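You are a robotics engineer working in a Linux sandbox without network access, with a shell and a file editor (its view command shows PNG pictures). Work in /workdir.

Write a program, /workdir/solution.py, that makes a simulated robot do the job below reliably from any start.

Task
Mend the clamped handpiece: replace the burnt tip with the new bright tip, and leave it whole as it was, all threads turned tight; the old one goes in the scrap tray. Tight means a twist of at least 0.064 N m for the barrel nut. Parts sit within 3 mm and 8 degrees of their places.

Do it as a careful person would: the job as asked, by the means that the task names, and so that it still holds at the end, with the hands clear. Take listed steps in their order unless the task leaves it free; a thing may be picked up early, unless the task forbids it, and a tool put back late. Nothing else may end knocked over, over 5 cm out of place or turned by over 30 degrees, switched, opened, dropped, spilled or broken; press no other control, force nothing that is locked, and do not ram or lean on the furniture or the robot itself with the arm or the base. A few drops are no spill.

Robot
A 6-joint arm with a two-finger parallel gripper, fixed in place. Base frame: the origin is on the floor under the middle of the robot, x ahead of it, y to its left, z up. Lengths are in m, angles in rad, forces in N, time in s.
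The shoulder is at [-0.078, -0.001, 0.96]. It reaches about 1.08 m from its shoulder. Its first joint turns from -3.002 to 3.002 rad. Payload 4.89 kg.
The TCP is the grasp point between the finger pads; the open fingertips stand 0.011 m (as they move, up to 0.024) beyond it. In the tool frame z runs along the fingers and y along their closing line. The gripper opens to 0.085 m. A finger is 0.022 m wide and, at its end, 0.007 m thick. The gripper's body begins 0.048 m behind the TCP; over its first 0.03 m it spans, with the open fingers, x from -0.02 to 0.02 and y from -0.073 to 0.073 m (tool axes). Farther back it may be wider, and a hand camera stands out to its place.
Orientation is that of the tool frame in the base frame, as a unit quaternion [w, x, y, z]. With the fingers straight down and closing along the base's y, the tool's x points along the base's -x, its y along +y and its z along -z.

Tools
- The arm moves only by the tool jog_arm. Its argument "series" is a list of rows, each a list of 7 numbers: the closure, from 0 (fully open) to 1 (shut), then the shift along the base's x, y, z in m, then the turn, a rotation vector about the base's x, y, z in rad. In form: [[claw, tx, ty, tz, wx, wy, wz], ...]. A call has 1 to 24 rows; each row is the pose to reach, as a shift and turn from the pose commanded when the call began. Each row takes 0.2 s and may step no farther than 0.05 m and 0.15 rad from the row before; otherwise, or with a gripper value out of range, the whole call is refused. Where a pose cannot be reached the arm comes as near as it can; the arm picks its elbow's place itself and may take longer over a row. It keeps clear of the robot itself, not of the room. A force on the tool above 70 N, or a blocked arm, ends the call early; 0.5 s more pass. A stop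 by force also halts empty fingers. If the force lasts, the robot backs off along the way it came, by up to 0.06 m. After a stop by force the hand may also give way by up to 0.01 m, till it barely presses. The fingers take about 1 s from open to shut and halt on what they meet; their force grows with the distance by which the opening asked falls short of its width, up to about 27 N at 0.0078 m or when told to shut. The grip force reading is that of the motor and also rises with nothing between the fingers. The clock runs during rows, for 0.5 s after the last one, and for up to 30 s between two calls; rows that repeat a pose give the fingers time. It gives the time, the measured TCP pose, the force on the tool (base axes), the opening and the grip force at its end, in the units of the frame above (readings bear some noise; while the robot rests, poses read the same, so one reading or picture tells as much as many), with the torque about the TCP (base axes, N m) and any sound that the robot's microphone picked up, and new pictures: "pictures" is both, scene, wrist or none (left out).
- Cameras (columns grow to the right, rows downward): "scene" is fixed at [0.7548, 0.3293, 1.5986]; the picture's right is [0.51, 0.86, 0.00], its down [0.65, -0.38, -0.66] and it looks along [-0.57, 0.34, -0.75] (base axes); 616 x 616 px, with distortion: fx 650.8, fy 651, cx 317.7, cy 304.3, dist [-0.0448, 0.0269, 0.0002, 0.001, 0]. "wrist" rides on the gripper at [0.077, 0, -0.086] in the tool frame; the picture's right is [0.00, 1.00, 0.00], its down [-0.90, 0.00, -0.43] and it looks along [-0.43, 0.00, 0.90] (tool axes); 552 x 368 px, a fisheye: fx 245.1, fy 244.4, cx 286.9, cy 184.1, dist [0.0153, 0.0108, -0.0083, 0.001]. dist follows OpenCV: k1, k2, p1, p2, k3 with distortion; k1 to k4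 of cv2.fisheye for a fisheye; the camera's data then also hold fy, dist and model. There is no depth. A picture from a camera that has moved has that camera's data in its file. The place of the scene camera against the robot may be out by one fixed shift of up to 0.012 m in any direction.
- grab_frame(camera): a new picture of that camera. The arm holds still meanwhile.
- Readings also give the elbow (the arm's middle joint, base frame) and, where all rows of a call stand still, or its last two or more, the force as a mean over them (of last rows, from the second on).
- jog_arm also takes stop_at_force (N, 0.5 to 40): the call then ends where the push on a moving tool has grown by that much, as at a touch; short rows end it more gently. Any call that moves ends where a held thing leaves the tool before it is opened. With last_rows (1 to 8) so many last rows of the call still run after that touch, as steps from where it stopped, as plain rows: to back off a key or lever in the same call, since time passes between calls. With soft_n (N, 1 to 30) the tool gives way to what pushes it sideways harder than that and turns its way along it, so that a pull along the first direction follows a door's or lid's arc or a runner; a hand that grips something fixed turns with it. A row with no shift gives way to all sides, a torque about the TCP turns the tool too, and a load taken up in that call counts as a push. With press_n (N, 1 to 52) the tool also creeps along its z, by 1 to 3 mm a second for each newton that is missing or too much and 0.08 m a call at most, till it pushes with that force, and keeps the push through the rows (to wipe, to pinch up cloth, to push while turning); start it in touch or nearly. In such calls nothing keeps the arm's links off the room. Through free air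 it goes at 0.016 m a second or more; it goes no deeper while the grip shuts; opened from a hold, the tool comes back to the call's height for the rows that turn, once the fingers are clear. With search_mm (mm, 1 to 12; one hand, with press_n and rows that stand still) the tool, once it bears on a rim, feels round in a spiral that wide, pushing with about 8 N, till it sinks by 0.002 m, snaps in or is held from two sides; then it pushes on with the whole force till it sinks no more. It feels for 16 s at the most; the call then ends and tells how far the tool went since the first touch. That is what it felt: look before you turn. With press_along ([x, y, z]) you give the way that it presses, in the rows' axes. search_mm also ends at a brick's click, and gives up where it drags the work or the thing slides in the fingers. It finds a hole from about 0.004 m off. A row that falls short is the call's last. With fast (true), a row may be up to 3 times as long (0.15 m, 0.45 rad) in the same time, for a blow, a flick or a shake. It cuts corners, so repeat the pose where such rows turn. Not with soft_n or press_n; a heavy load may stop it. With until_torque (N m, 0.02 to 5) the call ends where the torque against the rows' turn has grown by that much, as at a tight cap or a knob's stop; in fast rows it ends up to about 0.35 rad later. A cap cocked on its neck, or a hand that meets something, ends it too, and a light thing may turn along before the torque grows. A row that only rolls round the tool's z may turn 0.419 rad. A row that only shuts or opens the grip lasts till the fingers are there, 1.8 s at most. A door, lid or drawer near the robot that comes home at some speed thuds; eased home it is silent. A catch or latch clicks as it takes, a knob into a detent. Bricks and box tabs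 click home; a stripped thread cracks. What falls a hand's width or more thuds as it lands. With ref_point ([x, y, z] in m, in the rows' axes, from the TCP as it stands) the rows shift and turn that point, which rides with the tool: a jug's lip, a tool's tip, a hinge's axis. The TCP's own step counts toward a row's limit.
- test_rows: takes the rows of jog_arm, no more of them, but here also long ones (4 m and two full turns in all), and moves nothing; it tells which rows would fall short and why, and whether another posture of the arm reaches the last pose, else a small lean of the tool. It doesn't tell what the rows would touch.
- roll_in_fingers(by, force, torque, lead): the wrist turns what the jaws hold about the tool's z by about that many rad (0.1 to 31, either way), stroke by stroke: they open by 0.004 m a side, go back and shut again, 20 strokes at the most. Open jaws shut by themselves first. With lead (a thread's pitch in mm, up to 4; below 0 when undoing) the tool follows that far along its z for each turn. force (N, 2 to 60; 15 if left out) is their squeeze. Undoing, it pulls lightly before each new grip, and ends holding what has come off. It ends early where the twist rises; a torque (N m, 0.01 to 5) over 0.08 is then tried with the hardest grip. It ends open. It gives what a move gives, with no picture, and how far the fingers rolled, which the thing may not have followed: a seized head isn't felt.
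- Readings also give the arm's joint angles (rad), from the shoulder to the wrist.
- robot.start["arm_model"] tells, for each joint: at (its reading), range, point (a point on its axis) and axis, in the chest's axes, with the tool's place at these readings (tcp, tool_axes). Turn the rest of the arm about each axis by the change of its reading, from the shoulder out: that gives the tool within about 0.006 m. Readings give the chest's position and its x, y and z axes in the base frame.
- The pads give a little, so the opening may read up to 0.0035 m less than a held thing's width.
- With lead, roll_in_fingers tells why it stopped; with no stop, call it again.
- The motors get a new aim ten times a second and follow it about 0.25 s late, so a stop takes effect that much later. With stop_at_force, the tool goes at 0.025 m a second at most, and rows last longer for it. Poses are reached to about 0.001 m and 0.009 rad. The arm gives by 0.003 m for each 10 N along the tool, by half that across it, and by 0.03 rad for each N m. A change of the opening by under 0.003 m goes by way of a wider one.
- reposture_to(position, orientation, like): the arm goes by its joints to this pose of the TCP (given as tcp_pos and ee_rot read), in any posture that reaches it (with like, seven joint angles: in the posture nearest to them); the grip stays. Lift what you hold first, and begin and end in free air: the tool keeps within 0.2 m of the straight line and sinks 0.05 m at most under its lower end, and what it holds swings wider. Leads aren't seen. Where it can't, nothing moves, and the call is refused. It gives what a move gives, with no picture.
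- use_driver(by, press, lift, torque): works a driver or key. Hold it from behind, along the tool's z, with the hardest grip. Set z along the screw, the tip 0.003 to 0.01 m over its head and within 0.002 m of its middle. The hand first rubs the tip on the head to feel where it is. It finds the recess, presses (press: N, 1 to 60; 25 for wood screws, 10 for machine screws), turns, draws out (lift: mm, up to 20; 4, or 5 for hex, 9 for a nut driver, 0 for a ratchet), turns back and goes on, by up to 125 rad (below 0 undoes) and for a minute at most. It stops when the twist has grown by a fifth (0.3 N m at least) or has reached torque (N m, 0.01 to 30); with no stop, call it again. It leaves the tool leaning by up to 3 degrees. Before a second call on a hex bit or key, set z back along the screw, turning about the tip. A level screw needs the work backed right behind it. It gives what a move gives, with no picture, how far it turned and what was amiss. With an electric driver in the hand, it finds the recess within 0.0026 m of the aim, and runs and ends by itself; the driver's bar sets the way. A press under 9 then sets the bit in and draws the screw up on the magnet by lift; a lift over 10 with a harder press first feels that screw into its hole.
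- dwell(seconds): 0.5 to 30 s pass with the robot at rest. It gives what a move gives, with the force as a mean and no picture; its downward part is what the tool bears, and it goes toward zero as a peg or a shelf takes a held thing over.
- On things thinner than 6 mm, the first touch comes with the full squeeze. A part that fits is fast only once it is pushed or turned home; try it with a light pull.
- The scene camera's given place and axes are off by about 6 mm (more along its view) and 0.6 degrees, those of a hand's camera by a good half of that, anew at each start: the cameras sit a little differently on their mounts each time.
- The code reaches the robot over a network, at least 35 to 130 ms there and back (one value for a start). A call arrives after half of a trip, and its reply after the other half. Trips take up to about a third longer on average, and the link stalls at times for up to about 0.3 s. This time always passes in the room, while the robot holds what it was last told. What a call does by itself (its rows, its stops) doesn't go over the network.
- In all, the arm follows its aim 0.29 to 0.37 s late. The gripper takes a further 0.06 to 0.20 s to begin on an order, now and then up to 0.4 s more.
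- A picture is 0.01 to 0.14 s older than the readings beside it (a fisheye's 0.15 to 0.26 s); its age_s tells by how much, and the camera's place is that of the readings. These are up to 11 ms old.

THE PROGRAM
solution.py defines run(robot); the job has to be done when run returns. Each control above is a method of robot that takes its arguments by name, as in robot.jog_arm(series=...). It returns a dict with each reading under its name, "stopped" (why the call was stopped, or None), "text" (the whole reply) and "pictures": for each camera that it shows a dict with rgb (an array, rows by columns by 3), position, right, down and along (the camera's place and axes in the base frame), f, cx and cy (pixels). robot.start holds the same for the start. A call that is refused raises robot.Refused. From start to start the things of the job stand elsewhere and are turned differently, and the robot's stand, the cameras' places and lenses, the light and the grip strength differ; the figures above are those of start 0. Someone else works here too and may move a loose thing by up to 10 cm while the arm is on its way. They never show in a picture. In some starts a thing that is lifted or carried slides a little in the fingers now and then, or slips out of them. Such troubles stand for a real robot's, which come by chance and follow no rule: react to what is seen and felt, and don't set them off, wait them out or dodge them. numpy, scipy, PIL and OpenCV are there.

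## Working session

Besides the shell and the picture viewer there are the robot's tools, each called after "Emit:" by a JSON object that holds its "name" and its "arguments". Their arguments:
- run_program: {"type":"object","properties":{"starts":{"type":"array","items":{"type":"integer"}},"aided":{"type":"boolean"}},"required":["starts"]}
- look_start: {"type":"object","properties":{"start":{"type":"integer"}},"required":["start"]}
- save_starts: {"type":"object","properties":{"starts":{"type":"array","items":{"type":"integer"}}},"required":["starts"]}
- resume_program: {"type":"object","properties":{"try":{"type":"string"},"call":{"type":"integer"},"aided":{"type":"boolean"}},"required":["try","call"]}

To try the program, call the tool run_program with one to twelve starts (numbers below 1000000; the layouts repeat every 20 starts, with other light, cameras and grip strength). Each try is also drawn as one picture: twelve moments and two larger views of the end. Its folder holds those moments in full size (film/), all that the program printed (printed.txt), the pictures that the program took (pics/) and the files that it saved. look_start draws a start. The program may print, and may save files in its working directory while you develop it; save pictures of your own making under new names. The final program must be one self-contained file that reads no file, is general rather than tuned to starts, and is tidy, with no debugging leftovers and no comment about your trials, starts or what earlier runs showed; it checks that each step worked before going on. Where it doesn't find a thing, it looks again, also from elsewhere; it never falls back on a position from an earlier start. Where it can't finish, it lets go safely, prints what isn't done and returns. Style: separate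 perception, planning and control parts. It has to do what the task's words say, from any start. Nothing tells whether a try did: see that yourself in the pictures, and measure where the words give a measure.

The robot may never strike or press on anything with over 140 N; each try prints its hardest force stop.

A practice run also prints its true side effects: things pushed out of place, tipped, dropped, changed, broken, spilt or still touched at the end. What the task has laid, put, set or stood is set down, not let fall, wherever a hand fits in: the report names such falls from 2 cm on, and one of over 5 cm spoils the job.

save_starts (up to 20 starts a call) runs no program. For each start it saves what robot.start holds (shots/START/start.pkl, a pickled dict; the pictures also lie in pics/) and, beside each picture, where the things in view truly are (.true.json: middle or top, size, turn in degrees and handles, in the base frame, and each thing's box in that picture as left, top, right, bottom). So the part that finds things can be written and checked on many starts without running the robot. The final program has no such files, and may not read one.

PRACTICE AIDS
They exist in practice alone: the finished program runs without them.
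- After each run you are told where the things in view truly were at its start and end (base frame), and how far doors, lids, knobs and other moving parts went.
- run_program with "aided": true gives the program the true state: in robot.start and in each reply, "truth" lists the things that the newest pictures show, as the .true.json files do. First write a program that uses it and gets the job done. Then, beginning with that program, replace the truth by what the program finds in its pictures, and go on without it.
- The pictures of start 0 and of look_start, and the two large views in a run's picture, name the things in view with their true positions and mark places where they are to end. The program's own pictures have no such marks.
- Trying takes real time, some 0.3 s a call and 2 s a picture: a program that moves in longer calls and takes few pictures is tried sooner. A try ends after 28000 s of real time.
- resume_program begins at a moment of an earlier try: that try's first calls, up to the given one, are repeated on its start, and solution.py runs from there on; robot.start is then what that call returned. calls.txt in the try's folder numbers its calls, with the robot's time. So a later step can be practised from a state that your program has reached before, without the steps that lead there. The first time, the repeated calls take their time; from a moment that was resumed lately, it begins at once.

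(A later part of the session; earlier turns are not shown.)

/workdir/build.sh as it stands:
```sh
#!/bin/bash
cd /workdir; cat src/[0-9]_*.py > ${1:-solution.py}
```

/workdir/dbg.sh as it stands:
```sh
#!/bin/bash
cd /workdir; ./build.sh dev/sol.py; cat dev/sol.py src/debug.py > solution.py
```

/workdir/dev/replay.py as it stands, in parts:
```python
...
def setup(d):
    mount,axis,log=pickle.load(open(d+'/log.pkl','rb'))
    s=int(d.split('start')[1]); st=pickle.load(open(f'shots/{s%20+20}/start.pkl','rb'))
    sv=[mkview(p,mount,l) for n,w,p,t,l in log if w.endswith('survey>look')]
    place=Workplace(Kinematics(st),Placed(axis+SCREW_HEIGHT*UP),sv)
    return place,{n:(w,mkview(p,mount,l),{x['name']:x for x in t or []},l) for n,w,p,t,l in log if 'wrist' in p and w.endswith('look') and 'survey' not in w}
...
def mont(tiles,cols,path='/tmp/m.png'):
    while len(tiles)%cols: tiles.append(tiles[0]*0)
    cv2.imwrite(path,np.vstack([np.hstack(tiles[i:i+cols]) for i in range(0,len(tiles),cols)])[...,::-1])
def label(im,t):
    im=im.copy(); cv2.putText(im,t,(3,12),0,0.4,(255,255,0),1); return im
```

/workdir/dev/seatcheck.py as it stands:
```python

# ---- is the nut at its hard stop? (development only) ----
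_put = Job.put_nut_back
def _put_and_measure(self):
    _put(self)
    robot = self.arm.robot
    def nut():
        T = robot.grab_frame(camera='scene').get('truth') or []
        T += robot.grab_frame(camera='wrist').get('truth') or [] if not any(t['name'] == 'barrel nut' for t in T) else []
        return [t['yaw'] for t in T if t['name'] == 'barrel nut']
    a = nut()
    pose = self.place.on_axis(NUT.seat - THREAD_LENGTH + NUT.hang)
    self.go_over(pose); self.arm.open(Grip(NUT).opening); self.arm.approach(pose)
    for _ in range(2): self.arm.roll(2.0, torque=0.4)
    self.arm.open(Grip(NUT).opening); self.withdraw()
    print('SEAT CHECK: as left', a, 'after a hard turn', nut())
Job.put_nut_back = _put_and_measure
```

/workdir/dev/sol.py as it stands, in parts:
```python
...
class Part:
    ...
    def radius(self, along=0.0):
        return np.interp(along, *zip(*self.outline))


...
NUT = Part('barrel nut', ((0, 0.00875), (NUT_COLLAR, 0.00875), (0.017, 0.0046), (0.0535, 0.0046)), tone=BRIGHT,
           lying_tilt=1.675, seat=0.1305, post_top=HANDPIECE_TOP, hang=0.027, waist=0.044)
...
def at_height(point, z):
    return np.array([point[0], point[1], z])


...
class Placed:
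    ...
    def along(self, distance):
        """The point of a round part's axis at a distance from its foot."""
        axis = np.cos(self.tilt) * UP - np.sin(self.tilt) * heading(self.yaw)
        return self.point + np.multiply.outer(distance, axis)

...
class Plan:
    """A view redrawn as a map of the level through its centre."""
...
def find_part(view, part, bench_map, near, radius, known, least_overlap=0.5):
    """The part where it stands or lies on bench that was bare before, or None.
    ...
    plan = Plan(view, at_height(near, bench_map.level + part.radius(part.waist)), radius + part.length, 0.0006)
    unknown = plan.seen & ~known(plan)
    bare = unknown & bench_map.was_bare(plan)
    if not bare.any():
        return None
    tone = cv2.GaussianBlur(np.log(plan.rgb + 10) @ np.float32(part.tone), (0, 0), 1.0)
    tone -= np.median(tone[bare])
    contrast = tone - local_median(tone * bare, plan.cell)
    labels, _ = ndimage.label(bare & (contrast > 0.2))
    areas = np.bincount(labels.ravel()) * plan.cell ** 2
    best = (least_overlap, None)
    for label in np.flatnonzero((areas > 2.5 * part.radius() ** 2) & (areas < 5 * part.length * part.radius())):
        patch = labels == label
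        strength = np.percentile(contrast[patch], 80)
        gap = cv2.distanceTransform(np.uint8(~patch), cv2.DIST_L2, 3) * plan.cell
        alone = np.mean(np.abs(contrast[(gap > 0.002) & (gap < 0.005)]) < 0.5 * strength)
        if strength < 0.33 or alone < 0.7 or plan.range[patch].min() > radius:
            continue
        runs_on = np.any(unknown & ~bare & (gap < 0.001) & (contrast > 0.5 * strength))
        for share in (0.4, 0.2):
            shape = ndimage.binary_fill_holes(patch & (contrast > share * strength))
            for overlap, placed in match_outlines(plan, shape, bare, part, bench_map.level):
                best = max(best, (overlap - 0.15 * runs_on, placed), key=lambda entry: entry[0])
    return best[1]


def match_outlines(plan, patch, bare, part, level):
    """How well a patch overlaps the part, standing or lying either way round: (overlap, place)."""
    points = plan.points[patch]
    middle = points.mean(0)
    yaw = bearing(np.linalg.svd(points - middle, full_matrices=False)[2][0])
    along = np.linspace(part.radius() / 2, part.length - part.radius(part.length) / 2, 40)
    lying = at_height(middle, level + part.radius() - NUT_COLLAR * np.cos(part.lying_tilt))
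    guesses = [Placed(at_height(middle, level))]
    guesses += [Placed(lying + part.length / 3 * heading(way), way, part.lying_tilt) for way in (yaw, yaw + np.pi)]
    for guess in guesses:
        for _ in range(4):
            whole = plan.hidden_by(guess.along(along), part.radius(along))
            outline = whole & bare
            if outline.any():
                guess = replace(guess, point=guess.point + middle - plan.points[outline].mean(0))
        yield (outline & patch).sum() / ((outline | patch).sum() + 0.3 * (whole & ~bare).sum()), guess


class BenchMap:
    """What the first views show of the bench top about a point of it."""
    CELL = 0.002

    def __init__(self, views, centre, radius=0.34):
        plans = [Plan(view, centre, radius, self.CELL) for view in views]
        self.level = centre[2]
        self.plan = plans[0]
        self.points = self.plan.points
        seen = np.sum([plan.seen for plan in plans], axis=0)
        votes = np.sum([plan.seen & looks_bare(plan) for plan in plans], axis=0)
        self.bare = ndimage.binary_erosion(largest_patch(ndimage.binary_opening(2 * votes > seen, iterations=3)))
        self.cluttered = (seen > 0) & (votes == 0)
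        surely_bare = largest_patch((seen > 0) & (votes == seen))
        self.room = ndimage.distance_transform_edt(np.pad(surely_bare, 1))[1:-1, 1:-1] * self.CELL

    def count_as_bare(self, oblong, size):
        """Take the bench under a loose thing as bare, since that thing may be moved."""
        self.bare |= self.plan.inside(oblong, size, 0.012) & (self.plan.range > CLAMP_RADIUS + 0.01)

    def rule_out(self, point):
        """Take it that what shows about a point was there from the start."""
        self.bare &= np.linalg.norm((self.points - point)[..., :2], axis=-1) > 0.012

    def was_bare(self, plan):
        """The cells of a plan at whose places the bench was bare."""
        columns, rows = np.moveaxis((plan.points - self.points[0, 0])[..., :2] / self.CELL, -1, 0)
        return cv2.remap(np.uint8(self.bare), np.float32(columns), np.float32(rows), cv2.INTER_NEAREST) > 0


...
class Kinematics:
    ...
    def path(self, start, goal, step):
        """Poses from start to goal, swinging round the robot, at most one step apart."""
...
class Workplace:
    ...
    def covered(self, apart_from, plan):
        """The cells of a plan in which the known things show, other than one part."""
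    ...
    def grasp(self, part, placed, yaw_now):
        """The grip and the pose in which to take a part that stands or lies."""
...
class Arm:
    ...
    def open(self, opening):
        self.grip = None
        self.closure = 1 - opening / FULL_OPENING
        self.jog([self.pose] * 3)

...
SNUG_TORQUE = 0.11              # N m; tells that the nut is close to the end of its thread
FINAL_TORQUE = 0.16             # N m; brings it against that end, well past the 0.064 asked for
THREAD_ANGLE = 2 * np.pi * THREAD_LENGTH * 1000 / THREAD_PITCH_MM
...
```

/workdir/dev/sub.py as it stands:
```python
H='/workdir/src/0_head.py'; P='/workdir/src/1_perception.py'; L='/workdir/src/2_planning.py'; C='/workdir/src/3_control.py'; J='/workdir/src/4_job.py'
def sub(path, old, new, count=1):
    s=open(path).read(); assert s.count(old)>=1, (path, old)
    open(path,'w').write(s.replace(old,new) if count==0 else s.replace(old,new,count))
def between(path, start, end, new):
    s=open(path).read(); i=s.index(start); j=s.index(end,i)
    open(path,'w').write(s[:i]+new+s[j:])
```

```bash
cd /workdir && grep "tighten_nut>roll" runs/032_start49/trace.txt | cut -c1-260; grep "put_nut\|pick_up\|take_up" runs/032_start44/trace.txt | tail -60 | cut -c1-330
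```

```text
180 _put_and_measure>put_nut_back>tighten_nut>roll {'by': 1.0, 'force': 20, 'lead': 0.75, 'torque': 0.16} t640.1 p[0.72, 0.1901, 0.914] F[0.03, -0.01, 0.01] w0.0275 j7 -0.44 g0.0 fingers rolled: 0.017 strokes: 2 stopped: the twist at the wrist rose to the torq
181 _put_and_measure>put_nut_back>tighten_nut>roll {'by': 1.0, 'force': 20, 'lead': 0.75, 'torque': 0.16} t652.9 p[0.72, 0.1901, 0.914] F[-0.1, 0.1, -0.04] w0.0272 j7 -0.155 g0.0 fingers rolled: 0.017 strokes: 2 stopped: the twist at the wrist rose to the torq
182 _put_and_measure>put_nut_back>tighten_nut>roll {'by': 1.0, 'force': 20, 'lead': 0.75, 'torque': 0.16} t665.2 p[0.72, 0.1901, 0.9141] F[0.02, 0.07, 0.0] w0.0266 j7 -0.003 g0.1 fingers rolled: 0.017 strokes: 2 stopped: the twist at the wrist rose to the torq
89 t_new_tip>fit>pick_up>locate_part>locate>views_about>look_over>go_over  t337.4 p[0.2197, -0.6202, 1.0372] F[-0.3, 0.8, -0.3] w0.0138 j7 0.791 g0.0 
90 fit_new_tip>fit>pick_up>locate_part>locate>views_about>look_over>look  t338.6 p[0.2199, -0.6203, 1.0373] F[-0.03, 0.07, -0.18] w0.0138 j7 0.791 g0.1 
91 fit_new_tip>fit>pick_up>locate_part>locate>views_about>look_over>look PIC [('bright tip', [0.26, -0.606, 0.79], -77.0, 0), ('barrel nut', [0.405, -0.487, 0.769], 160.0, 89), ('burnt tip', [0.382, -0.654, 0.767], 141.0, 89), ('scrap', [0.386, -0.649, 0.764], 108.0, None)]
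92 fit_new_tip>fit>pick_up>take_up>open  t341.0 p[0.2199, -0.6203, 1.0373] F[-0.03, -0.01, -0.01] w0.0288 j7 0.791 g0.0 
93 fit_new_tip>fit>pick_up>take_up>hover_at>go_over  t342.0 p[0.2594, -0.6059, 1.0382] F[-0.1, -0.1, 0.3] w0.0288 j7 0.853 g0.2 
94 fit_new_tip>fit>pick_up>take_up>hover_at  t343.6 p[0.26, -0.6071, 0.898] F[-0.4, -0.7, 0.0] w0.0288 j7 0.853 g0.0 
95 fit_new_tip>fit>pick_up>take_up>look  t344.9 p[0.2602, -0.6071, 0.8981] F[-0.06, -0.03, -0.29] w0.0288 j7 0.855 g0.0 
96 fit_new_tip>fit>pick_up>take_up>look PIC [('bright tip', [0.26, -0.606, 0.79], -77.0, 0), ('barrel nut', [0.405, -0.487, 0.769], 160.0, 89), ('burnt tip', [0.382, -0.654, 0.767], 141.0, 89), ('scrap', [0.386, -0.649, 0.764], 108.0, None)]
97 fit_new_tip>fit>pick_up>take_up>take_hold>open  t346.4 p[0.2602, -0.6071, 0.8981] F[-0.18, -0.13, -0.13] w0.0288 j7 0.855 g0.0 
98 fit_new_tip>fit>pick_up>take_up>take_hold>approach {'stop_at_force': 8} t351.2 p[0.2607, -0.6063, 0.7998] F[1.2, 0.0, -0.1] w0.0288 j7 0.859 g0.0 
99 fit_new_tip>fit>pick_up>take_up>take_hold>close>open  t353.2 p[0.2607, -0.6063, 0.7998] F[0.04, 0.03, 0.09] w0.0065 j7 0.859 g5.2 
100 fit_new_tip>fit>pick_up>take_up>take_hold>close>ease>open  t354.6 p[0.2607, -0.6063, 0.7998] F[-0.23, -0.11, 0.02] w0.0097 j7 0.859 g0.1 
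101 fit_new_tip>fit>pick_up>take_up>take_hold>close  t356.4 p[0.2607, -0.6063, 0.7998] F[-0.09, -0.08, 0.19] w0.0063 j7 0.859 g22.1 
102 fit_new_tip>fit>pick_up>take_up>withdraw  t358.8 p[0.2608, -0.6074, 0.8294] F[-0.7, 0.2, -0.4] w0.0063 j7 0.859 g22.9 
103 fit_new_tip>fit>pick_up>take_up>withdraw  t360.2 p[0.2612, -0.6048, 0.8992] F[-0.1, 0.5, -0.1] w0.0063 j7 0.86 g22.3 
127 _nut_back>fit>pick_up>locate_part>locate>views_about>look_over>go_over  t409.9 p[0.3678, -0.5473, 1.0381] F[-0.6, 0.7, 0.0] w0.0289 j7 -0.024 g0.1 
128 put_nut_back>fit>pick_up>locate_part>locate>views_about>look_over>look  t411.1 p[0.3678, -0.5472, 1.038] F[0.05, 0.05, -0.1] w0.0289 j7 -0.024 g0.0 
129 put_nut_back>fit>pick_up>locate_part>locate>views_about>look_over>look PIC [('bright tip', [0.39, -0.57, 0.931], -14.0, 0), ('barrel nut', [0.405, -0.487, 0.769], 160.0, 89), ('burnt tip', [0.382, -0.654, 0.767], 141.0, 89), ('scrap', [0.386, -0.649, 0.764], 108.0, None)]
130 _measure>put_nut_back>fit>pick_up>locate_part>locate>look_over>go_over  t414.3 p[0.4126, -0.5521, 1.0376] F[0.5, -0.9, -0.9] w0.0289 j7 0.042 g0.0 
131 and_measure>put_nut_back>fit>pick_up>locate_part>locate>look_over>look  t415.5 p[0.4126, -0.552, 1.0377] F[-0.11, 0.14, 0.16] w0.0289 j7 0.042 g0.0 
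132 and_measure>put_nut_back>fit>pick_up>locate_part>locate>look_over>look PIC [('bright tip', [0.39, -0.57, 0.931], -14.0, 0), ('barrel nut', [0.405, -0.487, 0.769], 160.0, 89), ('burnt tip', [0.382, -0.654, 0.767], 141.0, 89), ('scrap', [0.386, -0.649, 0.764], 108.0, None)]
133 _nut_back>fit>pick_up>locate_part>locate>views_about>look_over>go_over  t417.5 p[0.369, -0.5478, 1.0367] F[0.8, -0.2, 0.0] w0.0289 j7 -0.023 g0.2 
134 put_nut_back>fit>pick_up>locate_part>locate>views_about>look_over>look  t418.7 p[0.3691, -0.5478, 1.0367] F[-0.23, 0.12, 0.03] w0.0289 j7 -0.023 g0.1 
135 put_nut_back>fit>pick_up>locate_part>locate>views_about>look_over>look PIC [('bright tip', [0.39, -0.57, 0.931], -14.0, 0), ('barrel nut', [0.405, -0.487, 0.769], 160.0, 89), ('burnt tip', [0.382, -0.654, 0.767], 141.0, 89), ('scrap', [0.386, -0.649, 0.764], 108.0, None)]
136 _nut_back>fit>pick_up>locate_part>locate>views_about>look_over>go_over  t421.7 p[0.3669, -0.5465, 1.0378] F[0.3, 0.1, 0.1] w0.0289 j7 -0.024 g0.0 
137 put_nut_back>fit>pick_up>locate_part>locate>views_about>look_over>look  t422.9 p[0.3669, -0.5465, 1.0377] F[-0.02, -0.12, -0.04] w0.0289 j7 -0.024 g0.1 
138 put_nut_back>fit>pick_up>locate_part>locate>views_about>look_over>look PIC [('bright tip', [0.39, -0.57, 0.931], -14.0, 0), ('barrel nut', [0.405, -0.487, 0.769], 160.0, 89), ('burnt tip', [0.382, -0.654, 0.767], 141.0, 89), ('scrap', [0.386, -0.649, 0.764], 108.0, None)]
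139 _nut_back>fit>pick_up>locate_part>locate>views_about>look_over>go_over  t425.8 p[0.3434, -0.4701, 1.0766] F[0.6, 0.1, 0.3] w0.0289 j7 0.003 g0.0 
140 put_nut_back>fit>pick_up>locate_part>locate>views_about>look_over>look  t427.0 p[0.3434, -0.4702, 1.0767] F[0.05, 0.02, -0.08] w0.0289 j7 0.003 g0.1 
141 put_nut_back>fit>pick_up>locate_part>locate>views_about>look_over>look PIC [('bright tip', [0.39, -0.57, 0.931], -14.0, 0), ('barrel nut', [0.405, -0.487, 0.769], 160.0, 89), ('burnt tip', [0.382, -0.654, 0.767], 141.0, 89), ('scrap', [0.386, -0.649, 0.764], 108.0, None)]
142 _nut_back>fit>pick_up>locate_part>locate>views_about>look_over>go_over  t431.8 p[0.3798, -0.4904, 1.0771] F[0.4, 0.4, -0.7] w0.0289 j7 1.623 g0.1 
143 put_nut_back>fit>pick_up>locate_part>locate>views_about>look_over>look  t433.0 p[0.3797, -0.4902, 1.0772] F[-0.15, -0.08, 0.07] w0.0289 j7 1.623 g0.1 
144 put_nut_back>fit>pick_up>locate_part>locate>views_about>look_over>look PIC [('bright tip', [0.39, -0.57, 0.931], -14.0, 0), ('barrel nut', [0.405, -0.487, 0.769], 160.0, 89), ('burnt tip', [0.382, -0.654, 0.767], 141.0, 89), ('scrap', [0.386, -0.649, 0.764], 108.0, None)]
145 _nut_back>fit>pick_up>locate_part>locate>views_about>look_over>go_over  t439.9 p[0.3302, -0.5067, 1.0775] F[-0.5, -0.2, 0.3] w0.0289 j7 -1.232 g0.0 
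146 _nut_back>fit>pick_up>locate_part>locate>views_about>look_over>go_over  t441.3 p[0.3227, -0.5082, 1.077] F[0.4, -0.2, -0.8] w0.0289 j7 -1.632 g0.1 
147 put_nut_back>fit>pick_up>locate_part>locate>views_about>look_over>look  t442.5 p[0.3228, -0.5082, 1.077] F[-0.1, 0.2, -0.04] w0.0289 j7 -1.63 g0.1 
148 put_nut_back>fit>pick_up>locate_part>locate>views_about>look_over>look PIC [('bright tip', [0.39, -0.57, 0.931], -14.0, 0), ('barrel nut', [0.405, -0.487, 0.769], 160.0, 89), ('burnt tip', [0.382, -0.654, 0.767], 141.0, 89), ('scrap', [0.386, -0.649, 0.764], 108.0, None)]
149 _nut_back>fit>pick_up>locate_part>locate>views_about>look_over>go_over  t447.8 p[0.3897, -0.6236, 1.0775] F[-0.2, 0.3, -0.5] w0.0289 j7 0.005 g0.1 
150 put_nut_back>fit>pick_up>locate_part>locate>views_about>look_over>look  t448.9 p[0.3897, -0.6237, 1.0776] F[-0.02, 0.04, 0.0] w0.0289 j7 0.003 g0.0 
151 put_nut_back>fit>pick_up>locate_part>locate>views_about>look_over>look PIC [('bright tip', [0.39, -0.57, 0.931], -14.0, 0), ('barrel nut', [0.405, -0.487, 0.769], 160.0, 89), ('burnt tip', [0.382, -0.654, 0.767], 141.0, 89), ('scrap', [0.386, -0.649, 0.764], 108.0, None)]
```

View /workdir/runs/032_start44/film.png

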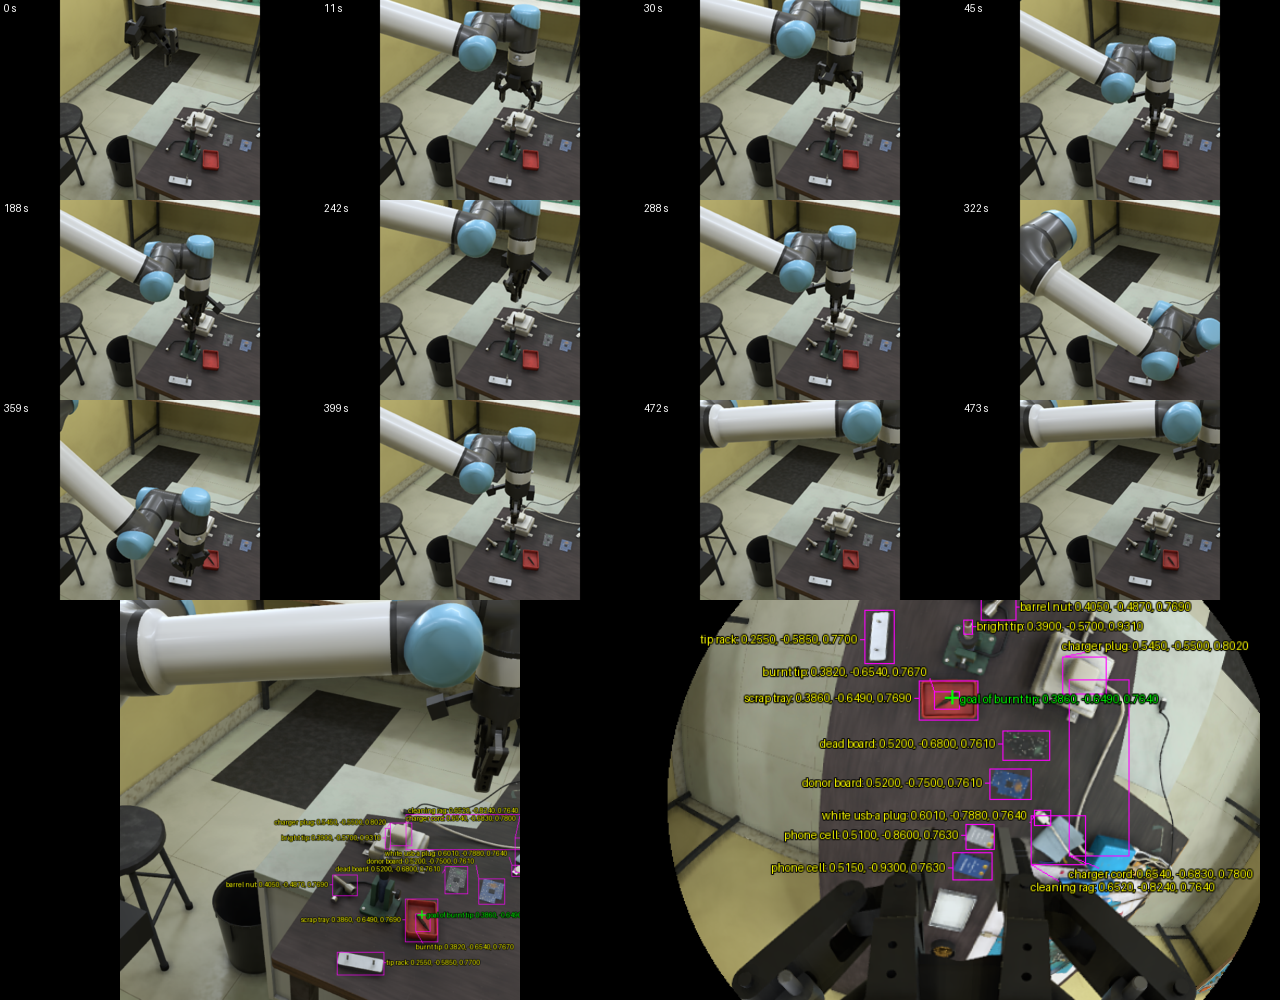

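```bash
cd /workdir && grep -n "take_nut_off" runs/032_start44/trace.txt | tail -22 | cut -c1-300; cat > /tmp/a.py <<'E'
import sys; sys.path.insert(0,'dev')
from replay import *
place,L=setup('runs/032_start44'); tiles=[]
c=np.array([0.405,-0.487,0.769])
rec=[]
_mo=sol.match_outlines
def mo(*a):
    r=list(_mo(*a)); rec.extend(r); return r
sol.match_outlines=mo
for n,(w,v,T,l) in L.items():
    if 'barrel nut' not in T or T['barrel nut']['tilt']<10: continue
    rec.clear()
    f=find_part(v,NUT,place.map,c,0.05,partial(place.covered,NUT))
    print(n,w[-30:],f and ((f.along(NUT.length/2)-c)*1000,round(f.yaw,2),round(f.tilt,2)),np.round(sorted([r[0] for r in rec])[-3:],2)*100)
    plan=Plan(v,at_height(c,0.765),0.05,0.0005); im=np.clip(plan.rgb*1.3,0,255).astype(np.uint8)
    bare=place.map.was_bare(plan); cov=place.covered(NUT,plan)
    im[~bare,0]=np.minimum(255,im[~bare,0].astype(int)+60); im[cov,2]=np.minimum(255,im[cov,2].astype(int)+80)
    tiles.append(label(im,str(n)))
mont(tiles,6)
try: print(place.grasp(NUT,f,0))
except Exception as e: print(repr(e))
E
python /tmp/a.py
```

```text
33:33 take_nut_off>unscrew_nut>lift_off_axis {'stop_at_force': 12} t232.8 p[0.3895, -0.569, 0.948] F[0.1, 0.0, -0.3] w0.0173 j7 -2.616 g22.6 
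34:34 take_nut_off>unscrew_nut>lift_off_axis {'stop_at_force': 12} t235.4 p[0.39, -0.5699, 0.9733] F[-0.1, 0.1, -1.1] w0.0173 j7 -2.615 g22.4 
35:35 take_nut_off>unscrew_nut>lift_off_axis {'stop_at_force': 12} t238.0 p[0.3904, -0.5696, 0.9981] F[0.5, -0.3, 0.2] w0.0173 j7 -2.615 g22.4 
36:36 take_nut_off>unscrew_nut>lift_off_axis {'stop_at_force': 12} t240.6 p[0.3899, -0.5695, 1.024] F[0.1, -0.5, -0.8] w0.0173 j7 -2.616 g22.5 
37:37 take_nut_off>unscrew_nut>lift_off_axis {'stop_at_force': 12} t242.4 p[0.3894, -0.569, 1.0367] F[-0.3, -0.4, 0.2] w0.0173 j7 -2.616 g22.0 
38:38 take_nut_off>put_aside>look_over>go_over  t245.7 p[0.3518, -0.4993, 1.0374] F[0.7, 0.3, 0.1] w0.0009 j7 -1.333 g1.2 heard: thud
39:39 take_nut_off>__exit__>minding_slips>open  t247.5 p[0.3518, -0.4992, 1.0374] F[-0.13, 0.11, -0.04] w0.014 j7 -1.332 g0.0 
40:40 take_nut_off>grip_on_axis>go_over  t250.5 p[0.3896, -0.5694, 1.0374] F[0.4, -0.7, -0.2] w0.014 j7 -0.007 g0.0 
41:41 take_nut_off>grip_on_axis>take_hold>open  t252.5 p[0.3896, -0.5694, 1.0373] F[-0.04, -0.05, -0.07] w0.0403 j7 0.002 g0.1 
42:42 take_nut_off>grip_on_axis>take_hold>approach {'stop_at_force': 8} t257.7 p[0.3904, -0.5695, 0.9319] F[-0.5, -0.4, -0.5] w0.0403 j7 -0.007 g0.0 
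43:43 take_nut_off>grip_on_axis>take_hold>approach {'stop_at_force': 8} t259.1 p[0.3903, -0.5697, 0.9168] F[-0.5, 0.1, -0.1] w0.0403 j7 0.002 g0.1 
44:44 take_nut_off>grip_on_axis>take_hold>close>open  t261.1 p[0.3903, -0.5696, 0.9168] F[-0.08, 0.25, -0.13] w0.0128 j7 0.002 g0.0 
45:45 take_nut_off>grip_on_axis>take_hold>open  t262.9 p[0.3903, -0.5696, 0.9168] F[-0.12, -0.03, 0.02] w0.04 j7 0.002 g0.1 
46:46 take_nut_off>grip_on_axis>take_hold>withdraw  t265.3 p[0.3904, -0.5693, 0.9465] F[-0.5, -0.3, -0.7] w0.04 j7 0.002 g0.1 
47:47 take_nut_off>grip_on_axis>take_hold>withdraw  t266.7 p[0.3893, -0.569, 1.0171] F[0.2, -0.3, -0.4] w0.04 j7 0.0 g0.0 
48:48 take_nut_off>locate_part>locate>views_about>look_over>go_over>rise  t267.7 p[0.3893, -0.5692, 1.0372] F[0.5, 0.2, 0.1] w0.04 j7 0.0 g0.1 
49:49 take_nut_off>locate_part>locate>views_about>look_over>go_over  t268.7 p[0.3678, -0.5468, 1.0371] F[-0.1, -0.1, -0.1] w0.04 j7 -0.021 g0.2 
50:50 take_nut_off>locate_part>locate>views_about>look_over>look  t269.9 p[0.3677, -0.5469, 1.0371] F[-0.11, 0.04, -0.28] w0.04 j7 -0.021 g0.1 
51:51 take_nut_off>locate_part>locate>views_about>look_over>look PIC [('bright tip', [0.26, -0.606, 0.79], -77.0, 0), ('barrel nut', [0.405, -0.487, 0.769], 160.0, 89), ('burnt tip', [0.39, -0.57, 0.931], -87.0, 0), ('scrap', [0.385, -0.649, 0.764], 108.0, None)]
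52:52 take_nut_off>locate_part>locate>look_over>go_over  t273.1 p[0.4139, -0.5529, 1.038] F[0.1, -0.2, -0.3] w0.04 j7 0.047 g0.0 
53:53 take_nut_off>locate_part>locate>look_over>look  t274.3 p[0.4139, -0.5529, 1.038] F[-0.05, 0.11, 0.03] w0.04 j7 0.047 g0.0 
54:54 take_nut_off>locate_part>locate>look_over>look PIC [('bright tip', [0.26, -0.606, 0.79], -77.0, 0), ('barrel nut', [0.405, -0.487, 0.769], 160.0, 89), ('burnt tip', [0.39, -0.57, 0.931], -87.0, 0), ('scrap', [0.385, -0.649, 0.764], 108.0, None)]
51 ate>views_about>look_over>look (array([ -6.8, -17.6,  17.4]), 0.0, 0.0) [39. 63. 70.]
54 ate_part>locate>look_over>look (array([ -6.5, -18.1,  17.4]), 0.0, 0.0) [46. 75. 80.]
68 ate>views_about>look_over>look None []
73 scrap_old_tip>lay_in_tray>look None []
88 ate>views_about>look_over>look None []
91 ate>views_about>look_over>look None []
96 w_tip>fit>pick_up>take_up>look None []
129 ate>views_about>look_over>look (array([ -7.2, -17.6,  17.4]), 0.0, 0.0) [40. 64. 72.]
132 ate_part>locate>look_over>look (array([ -6.4, -17.9,  17.4]), 0.0, 0.0) [45. 76. 83.]
135 ate>views_about>look_over>look (array([ -6.9, -17.8,  17.4]), 0.0, 0.0) [41. 63. 71.]
138 ate>views_about>look_over>look (array([ -6.6, -17.8,  17.4]), 0.0, 0.0) [41. 63. 69.]
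141 ate>views_about>look_over>look None [38. 50. 57.]
144 ate>views_about>look_over>look (array([ -6.5, -17.4,  17.4]), 0.0, 0.0) [44. 71. 80.]
148 ate>views_about>look_over>look None [44. 56. 64.]
151 ate>views_about>look_over>look (array([ -6.2, -17.7,  17.4]), 0.0, 0.0) [58. 78. 88.]
154 ook>views_about>look_over>look (array([ -6.1, -17.7,  17.4]), 0.0, 0.0) [57. 78. 88.]
157 ook>views_about>look_over>look (array([ -6.6, -18. ,  17.4]), 0.0, 0.0) [45. 68. 75.]
160 ook>views_about>look_over>look None [42. 58. 65.]
164 ook>views_about>look_over>look None [41. 47. 48.]
167 ook>views_about>look_over>look (array([ -6.4, -16.8,  17.4]), 0.0, 0.0) [48. 71. 79.]
Unfinished('the hand has no room there')
```

View /tmp/m.png

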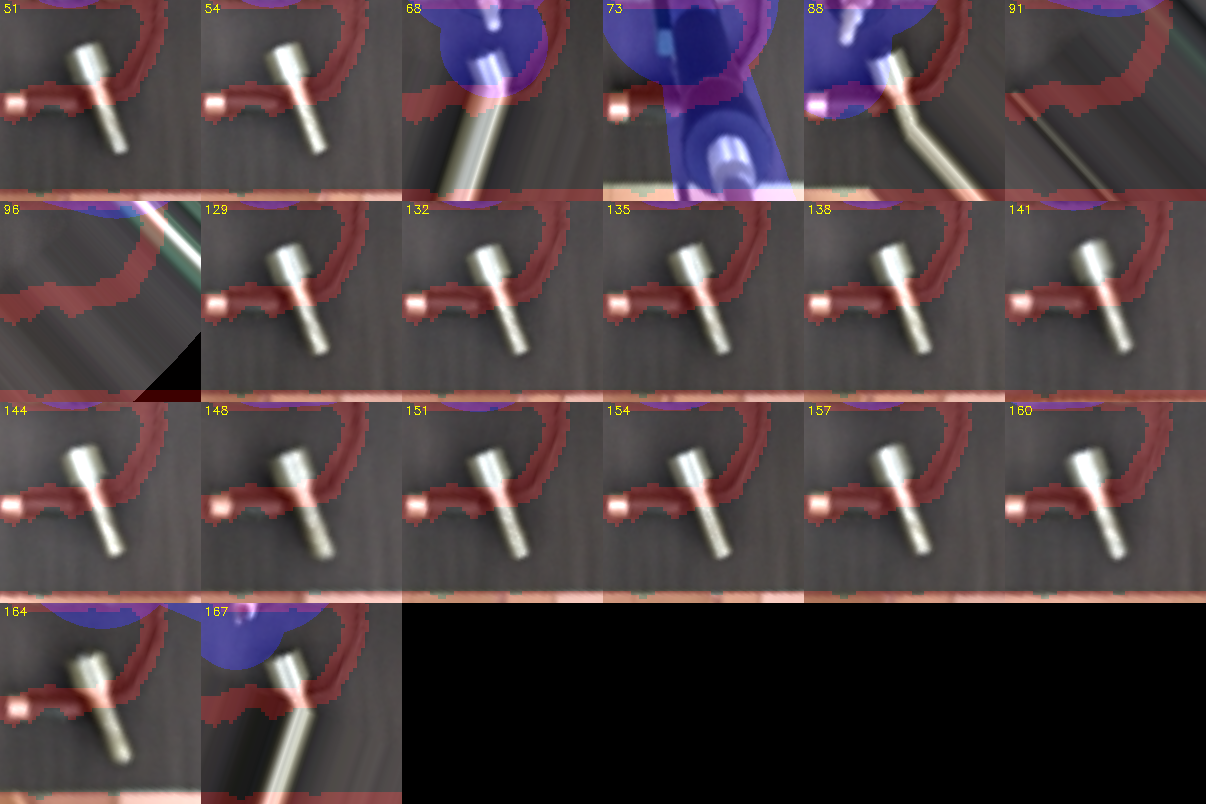

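```bash
cd /workdir && python - <<'E'
import sys; sys.path.insert(0,'dev')
from sub import *
between(P,"    labels, _ = ndimage.label(bare & (contrast > 0.2))","def match_outlines(",'''    best = (least_overlap, None)
    for usable, doubt in ((unknown, 0.0), (bare, 0.17)):    # whole patches, then what is on bare bench of them
        for patch in part_patches(plan, contrast, usable, part):
            if bare[patch].mean() > 0.5 and plan.range[patch].min() < radius:
                for overlap, placed in match_outlines(plan, patch, usable, part, bench_map.level):
                    best = max(best, (overlap - doubt, placed), key=lambda entry: entry[0])
    return best[1]


def part_patches(plan, contrast, usable, part):
    """The patches of about the part's size that stand out alone, each cut at two levels."""
    labels, _ = ndimage.label(usable & (contrast > 0.2))
    areas = np.bincount(labels.ravel()) * plan.cell ** 2
    for label in np.flatnonzero((areas > 2.5 * part.radius() ** 2) & (areas < 5 * part.length * part.radius())):
        patch = labels == label
        strength = np.percentile(contrast[patch], 80)
        gap = cv2.distanceTransform(np.uint8(~patch), cv2.DIST_L2, 3) * plan.cell
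        alone = np.mean(np.abs(contrast[(gap > 0.002) & (gap < 0.005)]) < 0.5 * strength)
        if label > 0 and strength > 0.33 and alone > 0.7:
            for share in (0.4, 0.2):
                yield ndimage.binary_fill_holes(patch & (contrast > share * strength))


''')
s=open(P).read(); i=s.index('def match_outlines('); j=s.index('class BenchMap')
s=s[:i]+s[i:j].replace('bare','usable')+s[j:]; open(P,'w').write(s)
sub(J,"FINAL_TORQUE = 0.16             #","FINAL_TORQUE = 0.2              #")
E
./build.sh dev/sol.py; python /tmp/a.py; (OMP_NUM_THREADS=1 python dev/t_fall3.py runs/022_* runs/025_* > /tmp/fall.txt 2>&1 &)
```

```text
51 ate>views_about>look_over>look (array([ 1. ,  0.9, -2. ]), -1.91, 1.68) [69. 70. 82.]
54 ate_part>locate>look_over>look (array([ 0.3,  0.5, -2. ]), -1.91, 1.68) [75. 80. 81.]
68 ate>views_about>look_over>look None []
73 scrap_old_tip>lay_in_tray>look None []
88 ate>views_about>look_over>look None []
91 ate>views_about>look_over>look None []
96 w_tip>fit>pick_up>take_up>look None []
129 ate>views_about>look_over>look (array([ 0.9,  0.9, -2. ]), -1.92, 1.68) [69. 72. 82.]
132 ate_part>locate>look_over>look (array([ 0.3,  0.5, -2. ]), -1.92, 1.68) [76. 82. 83.]
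135 ate>views_about>look_over>look (array([ 1. ,  0.7, -2. ]), -1.91, 1.68) [68. 71. 80.]
138 ate>views_about>look_over>look (array([ 1.2,  0.7, -2. ]), -1.9, 1.68) [68. 69. 81.]
141 ate>views_about>look_over>look (array([ 0.8, -0.4, -2. ]), -1.91, 1.68) [57. 68. 82.]
144 ate>views_about>look_over>look (array([-0.8,  0.8, -2. ]), -1.92, 1.68) [71. 80. 85.]
148 ate>views_about>look_over>look (array([ 3. ,  2.7, -2. ]), -1.92, 1.68) [64. 74. 83.]
151 ate>views_about>look_over>look (array([ 0.9,  2.2, -2. ]), -1.91, 1.68) [78. 83. 88.]
154 ook>views_about>look_over>look (array([ 1. ,  2.2, -2. ]), -1.92, 1.68) [78. 83. 88.]
157 ook>views_about>look_over>look (array([ 0.8,  0.8, -2. ]), -1.91, 1.68) [69. 75. 82.]
160 ook>views_about>look_over>look (array([-1.3,  1.9, -2. ]), -1.91, 1.68) [65. 75. 86.]
164 ook>views_about>look_over>look (array([ 2.5,  4. , -2. ]), -1.93, 1.68) [51. 77. 86.]
167 ook>views_about>look_over>look (array([ -5.1, -15.1,  17.4]), 0.0, 0.0) [70. 71. 79.]
Unfinished('the hand has no room there')
```

```bash
cd /workdir && ./dbg.sh; cat dev/seatcheck.py >> solution.py; python -m py_compile solution.py
```

```text
(no output)
```

Emit:
{"name": "run_program", "arguments": {"starts": [44,22,42,49], "aided": true}}

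```text
start 44: the program ran to its end; ended at 773 s after 189 calls; force stops 0; side effects: none; picture: runs/033_start44/film.png
truly, at the start (base frame, m): bright tip middle [0.26, -0.606, 0.79], turned -77.0 degrees; barrel nut middle [0.39, -0.57, 0.913], turned -90.0 degrees; burnt tip middle [0.39, -0.57, 0.931], turned -90.0 degrees; scrap top [0.385, -0.649, 0.764], turned 108.0 degrees; tip rack middle [0.255, -0.585, 0.77], turned -77.0 degrees; charger plug middle [0.545, -0.55, 0.802], turned 90.0 degrees
truly, at the end (base frame, m): bright tip middle [0.39, -0.57, 0.931], turned -4.0 degrees; barrel nut middle [0.39, -0.57, 0.913], turned -72.0 degrees; burnt tip middle [0.387, -0.647, 0.767], turned 140.0 degrees; scrap top [0.385, -0.648, 0.764], turned 108.0 degrees; charger plug middle [0.545, -0.55, 0.802], turned 90.0 degrees; scrap tray middle [0.385, -0.648, 0.769], turned 108.0 degrees; tip rack middle [0.255, -0.585, 0.77], turned -77.0 degrees; dead board middle [0.52, -0.68, 0.761], turned 96.0 degrees; donor board middle [0.52, -0.75, 0.761], turned 93.0 degrees; charger cord middle [0.654, -0.683, 0.78]; white usb-a plug middle [0.601, -0.788, 0.764], turned 64.0 degrees; phone cell middle [0.51, -0.86, 0.763], turned 86.0 degrees
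SEAT CHECK: as left [-72.0] after a hard turn [-72.0]
Done: the bright tip is fitted, the nut is tight and the burnt tip is in the tray.

start 22: the program ran to its end; ended at 820 s after 248 calls; force stops 0; side effects: none; picture: runs/033_start22/film.png
truly, at the start (base frame, m): bright tip middle [0.734, 0.037, 0.79], turned 0.0 degrees; barrel nut middle [0.72, 0.19, 0.913], turned 0.0 degrees; burnt tip middle [0.72, 0.19, 0.931], turned 0.0 degrees; scrap top [0.804, 0.176, 0.764], turned -100.0 degrees; charger plug middle [0.7, 0.345, 0.802], turned 180.0 degrees
truly, at the end (base frame, m): bright tip middle [0.72, 0.19, 0.931], turned -18.0 degrees; barrel nut middle [0.72, 0.19, 0.913], turned 73.0 degrees; burnt tip middle [0.803, 0.179, 0.767], turned -127.0 degrees; scrap top [0.804, 0.176, 0.764], turned -100.0 degrees; charger plug middle [0.7, 0.345, 0.802], turned 180.0 degrees; scrap tray middle [0.804, 0.176, 0.769], turned -100.0 degrees; tip rack middle [0.712, 0.038, 0.77], turned 1.0 degrees; dead board middle [0.83, 0.32, 0.761], turned -174.0 degrees; donor board middle [0.9, 0.32, 0.761], turned -177.0 degrees; charger cord middle [0.833, 0.453, 0.78]; white usb-a plug middle [0.938, 0.4, 0.764], turned 153.0 degrees; phone cell middle [1.01, 0.31, 0.763], turned 176.0 degrees
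Note: the bright tip slipped out of the fingers.
SEAT CHECK: as left [73.0] after a hard turn [73.0]
Done: the bright tip is fitted, the nut is tight and the burnt tip is in the tray.

start 42: the program ran to its end; ended at 750 s after 216 calls; force stops 0; side effects: none; picture: runs/033_start42/film.png
truly, at the start (base frame, m): bright tip middle [0.734, 0.037, 0.79], turned 0.0 degrees; barrel nut middle [0.72, 0.19, 0.913], turned 0.0 degrees; burnt tip middle [0.72, 0.19, 0.931], turned 0.0 degrees; scrap top [0.804, 0.176, 0.764], turned -100.0 degrees
truly, at the end (base frame, m): bright tip middle [0.72, 0.19, 0.931], turned 113.0 degrees; barrel nut middle [0.72, 0.19, 0.913], turned 30.0 degrees; burnt tip middle [0.802, 0.175, 0.767], turned 50.0 degrees; scrap top [0.804, 0.175, 0.764], turned -100.0 degrees; charger plug middle [0.7, 0.345, 0.802], turned 180.0 degrees; scrap tray middle [0.804, 0.175, 0.769], turned -100.0 degrees; tip rack middle [0.711, 0.037, 0.77], turned 0.0 degrees; dead board middle [0.83, 0.32, 0.761], turned -174.0 degrees; donor board middle [0.9, 0.32, 0.761], turned -177.0 degrees; charger cord middle [0.833, 0.453, 0.78]; white usb-a plug middle [0.938, 0.4, 0.764], turned 153.0 degrees; phone cell middle [1.01, 0.31, 0.763], turned 176.0 degrees
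SEAT CHECK: as left [30.0] after a hard turn [30.0]
Done: the bright tip is fitted, the nut is tight and the burnt tip is in the tray.

start 49: the program ran to its end; ended at 745 s after 197 calls; force stops 0; side effects: none; picture: runs/033_start49/film.png
truly, at the start (base frame, m): bright tip middle [0.684, 0.107, 0.79], turned 20.0 degrees; barrel nut middle [0.72, 0.19, 0.913], turned 0.0 degrees; burnt tip middle [0.72, 0.19, 0.931], turned 0.0 degrees; scrap top [0.76, 0.117, 0.764], turned 4.0 degrees; tip rack middle [0.663, 0.099, 0.77], turned 20.0 degrees
truly, at the end (base frame, m): bright tip middle [0.72, 0.19, 0.931], turned 100.0 degrees; barrel nut middle [0.72, 0.19, 0.913], turned 117.0 degrees; burnt tip middle [0.76, 0.117, 0.767], turned 7.0 degrees; scrap top [0.761, 0.116, 0.764], turned 4.0 degrees; charger plug middle [0.7, 0.345, 0.802], turned 180.0 degrees; scrap tray middle [0.761, 0.116, 0.769], turned 4.0 degrees; tip rack middle [0.664, 0.099, 0.77], turned 20.0 degrees; dead board middle [0.83, 0.32, 0.761], turned -174.0 degrees; donor board middle [0.9, 0.32, 0.761], turned -177.0 degrees; charger cord middle [0.833, 0.454, 0.78]; white usb-a plug middle [0.938, 0.401, 0.764], turned 153.0 degrees; phone cell middle [1.01, 0.31, 0.763], turned 176.0 degrees
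SEAT CHECK: as left [117.0] after a hard turn [117.0]
Done: the bright tip is fitted, the nut is tight and the burnt tip is in the tray.
```

```bash
cat /tmp/fall.txt
```

```text
barrel nut standing {'ok': 81, 'MISS': 3, 'BAD': 3, 'FALSE': 1, 'hid': 39} (array([0., 0., 0.]), array([0.9, 1.5, 2.9]))
barrel nut lying {'ok': 30, 'MISS': 0, 'BAD': 0, 'FALSE': 0, 'hid': 3} (array([74. , 75. , 79.5]), array([1.6, 2.7, 3.2]))
   absent 0 false 0 []
bright tip standing {'ok': 12, 'MISS': 2, 'BAD': 1, 'FALSE': 0, 'hid': 1} (array([52. , 56.4, 67.5]), array([1. , 2.3, 2.3]))
bright tip lying {'ok': 85, 'MISS': 1, 'BAD': 6, 'FALSE': 0, 'hid': 7} (array([70., 81., 89.]), array([1. , 2. , 2.8]))
   absent 137 false 6 [56. 58. 59. 63. 64. 64. 67. 86.]
burnt tip standing {'ok': 75, 'MISS': 3, 'BAD': 0, 'FALSE': 2, 'hid': 16} (array([69., 84., 91.]), array([0.8, 1.2, 2.5]))
burnt tip lying {'ok': 117, 'MISS': 15, 'BAD': 19, 'FALSE': 1, 'hid': 57} (array([61., 68., 76.]), array([1.9, 2.9, 3.5]))
   absent 47 false 2 [ 0. 26. 29. 32. 45. 50. 57. 65.]
65
```

View /tmp/m.png

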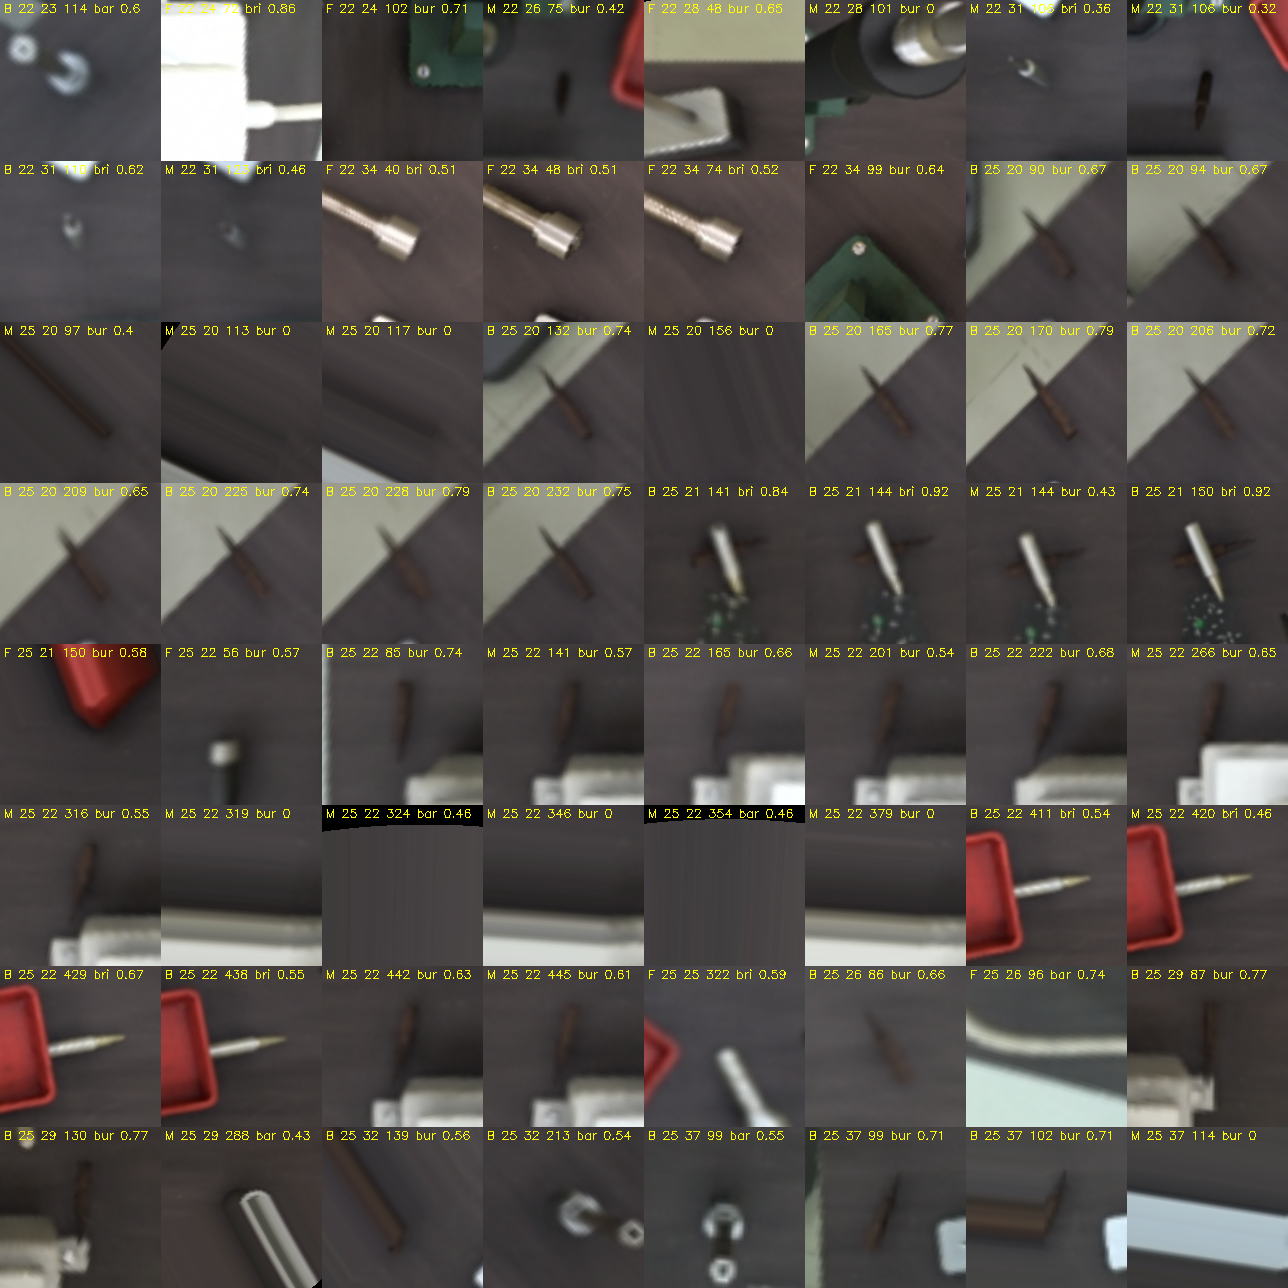

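```bash
cd /workdir && python - <<'E'
import pickle,numpy as np
np.set_printoptions(precision=1,suppress=True)
for o in pickle.load(open('/tmp/fall.pkl','rb')):
    if o[0]=='BAD' and o[3]=='burnt tip': print(o[1][5:],o[2],o[5],o[6],o[7],round(o[9],1))
E
grep -n "slip" -B4 -A3 runs/033_start22/trace.txt | cut -c1-260
```

```text
025_start20 90 0.23 0.67 [2.6 3.4 0.7] 1.6
025_start20 94 0.21 0.67 [3.2 2.4 0.7] 1.6
025_start20 132 0.16 0.74 [2.7 2.7 0.7] 1.6
025_start20 165 0.06 0.77 [6.1 7.8 0.7] 1.6
025_start20 170 0.15 0.79 [2.6 2.3 0.7] 1.6
025_start20 206 0.12 0.72 [2.7 2.8 0.7] 1.6
025_start20 209 0.25 0.65 [2.2 3.1 0.7] 1.6
025_start20 225 0.12 0.74 [6.5 8.6 0.7] 1.6
025_start20 228 0.26 0.79 [ 5.3 10.3  0.7] 1.6
025_start20 232 0.13 0.75 [2.8 2.6 0.7] 1.6
025_start22 85 0.21 0.74 [  1.8 -13.5   0.1] 1.6
025_start22 165 0.13 0.66 [ 2.4 -9.9  0.1] 1.6
025_start22 222 0.21 0.68 [ 2.5 -9.7  0.1] 1.6
025_start26 86 0.22 0.66 [6.3 9.6 0.2] 1.6
025_start29 87 0.2 0.77 [  1.1 -13.2  -1.3] 1.6
025_start29 130 0.19 0.77 [ 2.6 -5.1 -1.3] 1.6
025_start32 139 0.17 0.56 [-3.  19.6 18.3] 0.0
025_start37 99 0.19 0.71 [-0.8  3.7  0.3] 1.6
025_start37 102 0.14 0.71 [2.4 5.2 0.3] 1.6
108-108 fit_new_tip>fit>pick_up>take_up>withdraw  t351.8 p[0.7334, 0.0369, 0.9008] F[-0.6, -1.2, 0.3] w0.0063 j7 0.522 g36.1 
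109-109 fit_new_tip>fit>thread_on>go_over>rise  t353.5 p[0.7345, 0.0375, 1.0363] F[0.1, 0.3, 0.3] w0.0063 j7 0.524 g36.2 
110-110 fit_new_tip>fit>thread_on>go_over  t355.3 p[0.7263, 0.1538, 1.0377] F[-0.2, 1.4, -0.5] w0.0 j7 0.126 g29.3 heard: thud stopped in row 6: the held thing left the tool; the commanded pose is now the measured one
111-111 fit_new_tip>fit>thread_on>go_over {'seconds': 0.5} t356.4 p[0.7268, 0.1504, 1.0379] F[0.19, -0.05, 0.18] w0.0 j7 0.129 g29.3 
112:112 fit_new_tip>fit>__exit__>minding_slips>open  t358.1 p[0.7268, 0.1504, 1.0379] F[-0.12, 0.2, 0.18] w0.014 j7 0.129 g0.2 
113-113 fit_new_tip>fit>grip_on_axis>go_over  t359.2 p[0.7208, 0.1903, 1.0376] F[-0.1, 0.1, 1.0] w0.014 j7 0.003 g0.0 
114-114 fit_new_tip>fit>grip_on_axis>take_hold>open  t360.9 p[0.7208, 0.1902, 1.0378] F[0.1, 0.06, 0.06] w0.029 j7 0.002 g0.0 
115-115 fit_new_tip>fit>grip_on_axis>take_hold>approach {'stop_at_force': 8} t365.6 p[0.7195, 0.1904, 0.9407] F[0.2, 0.0, 0.6] w0.029 j7 0.002 g0.1 
```

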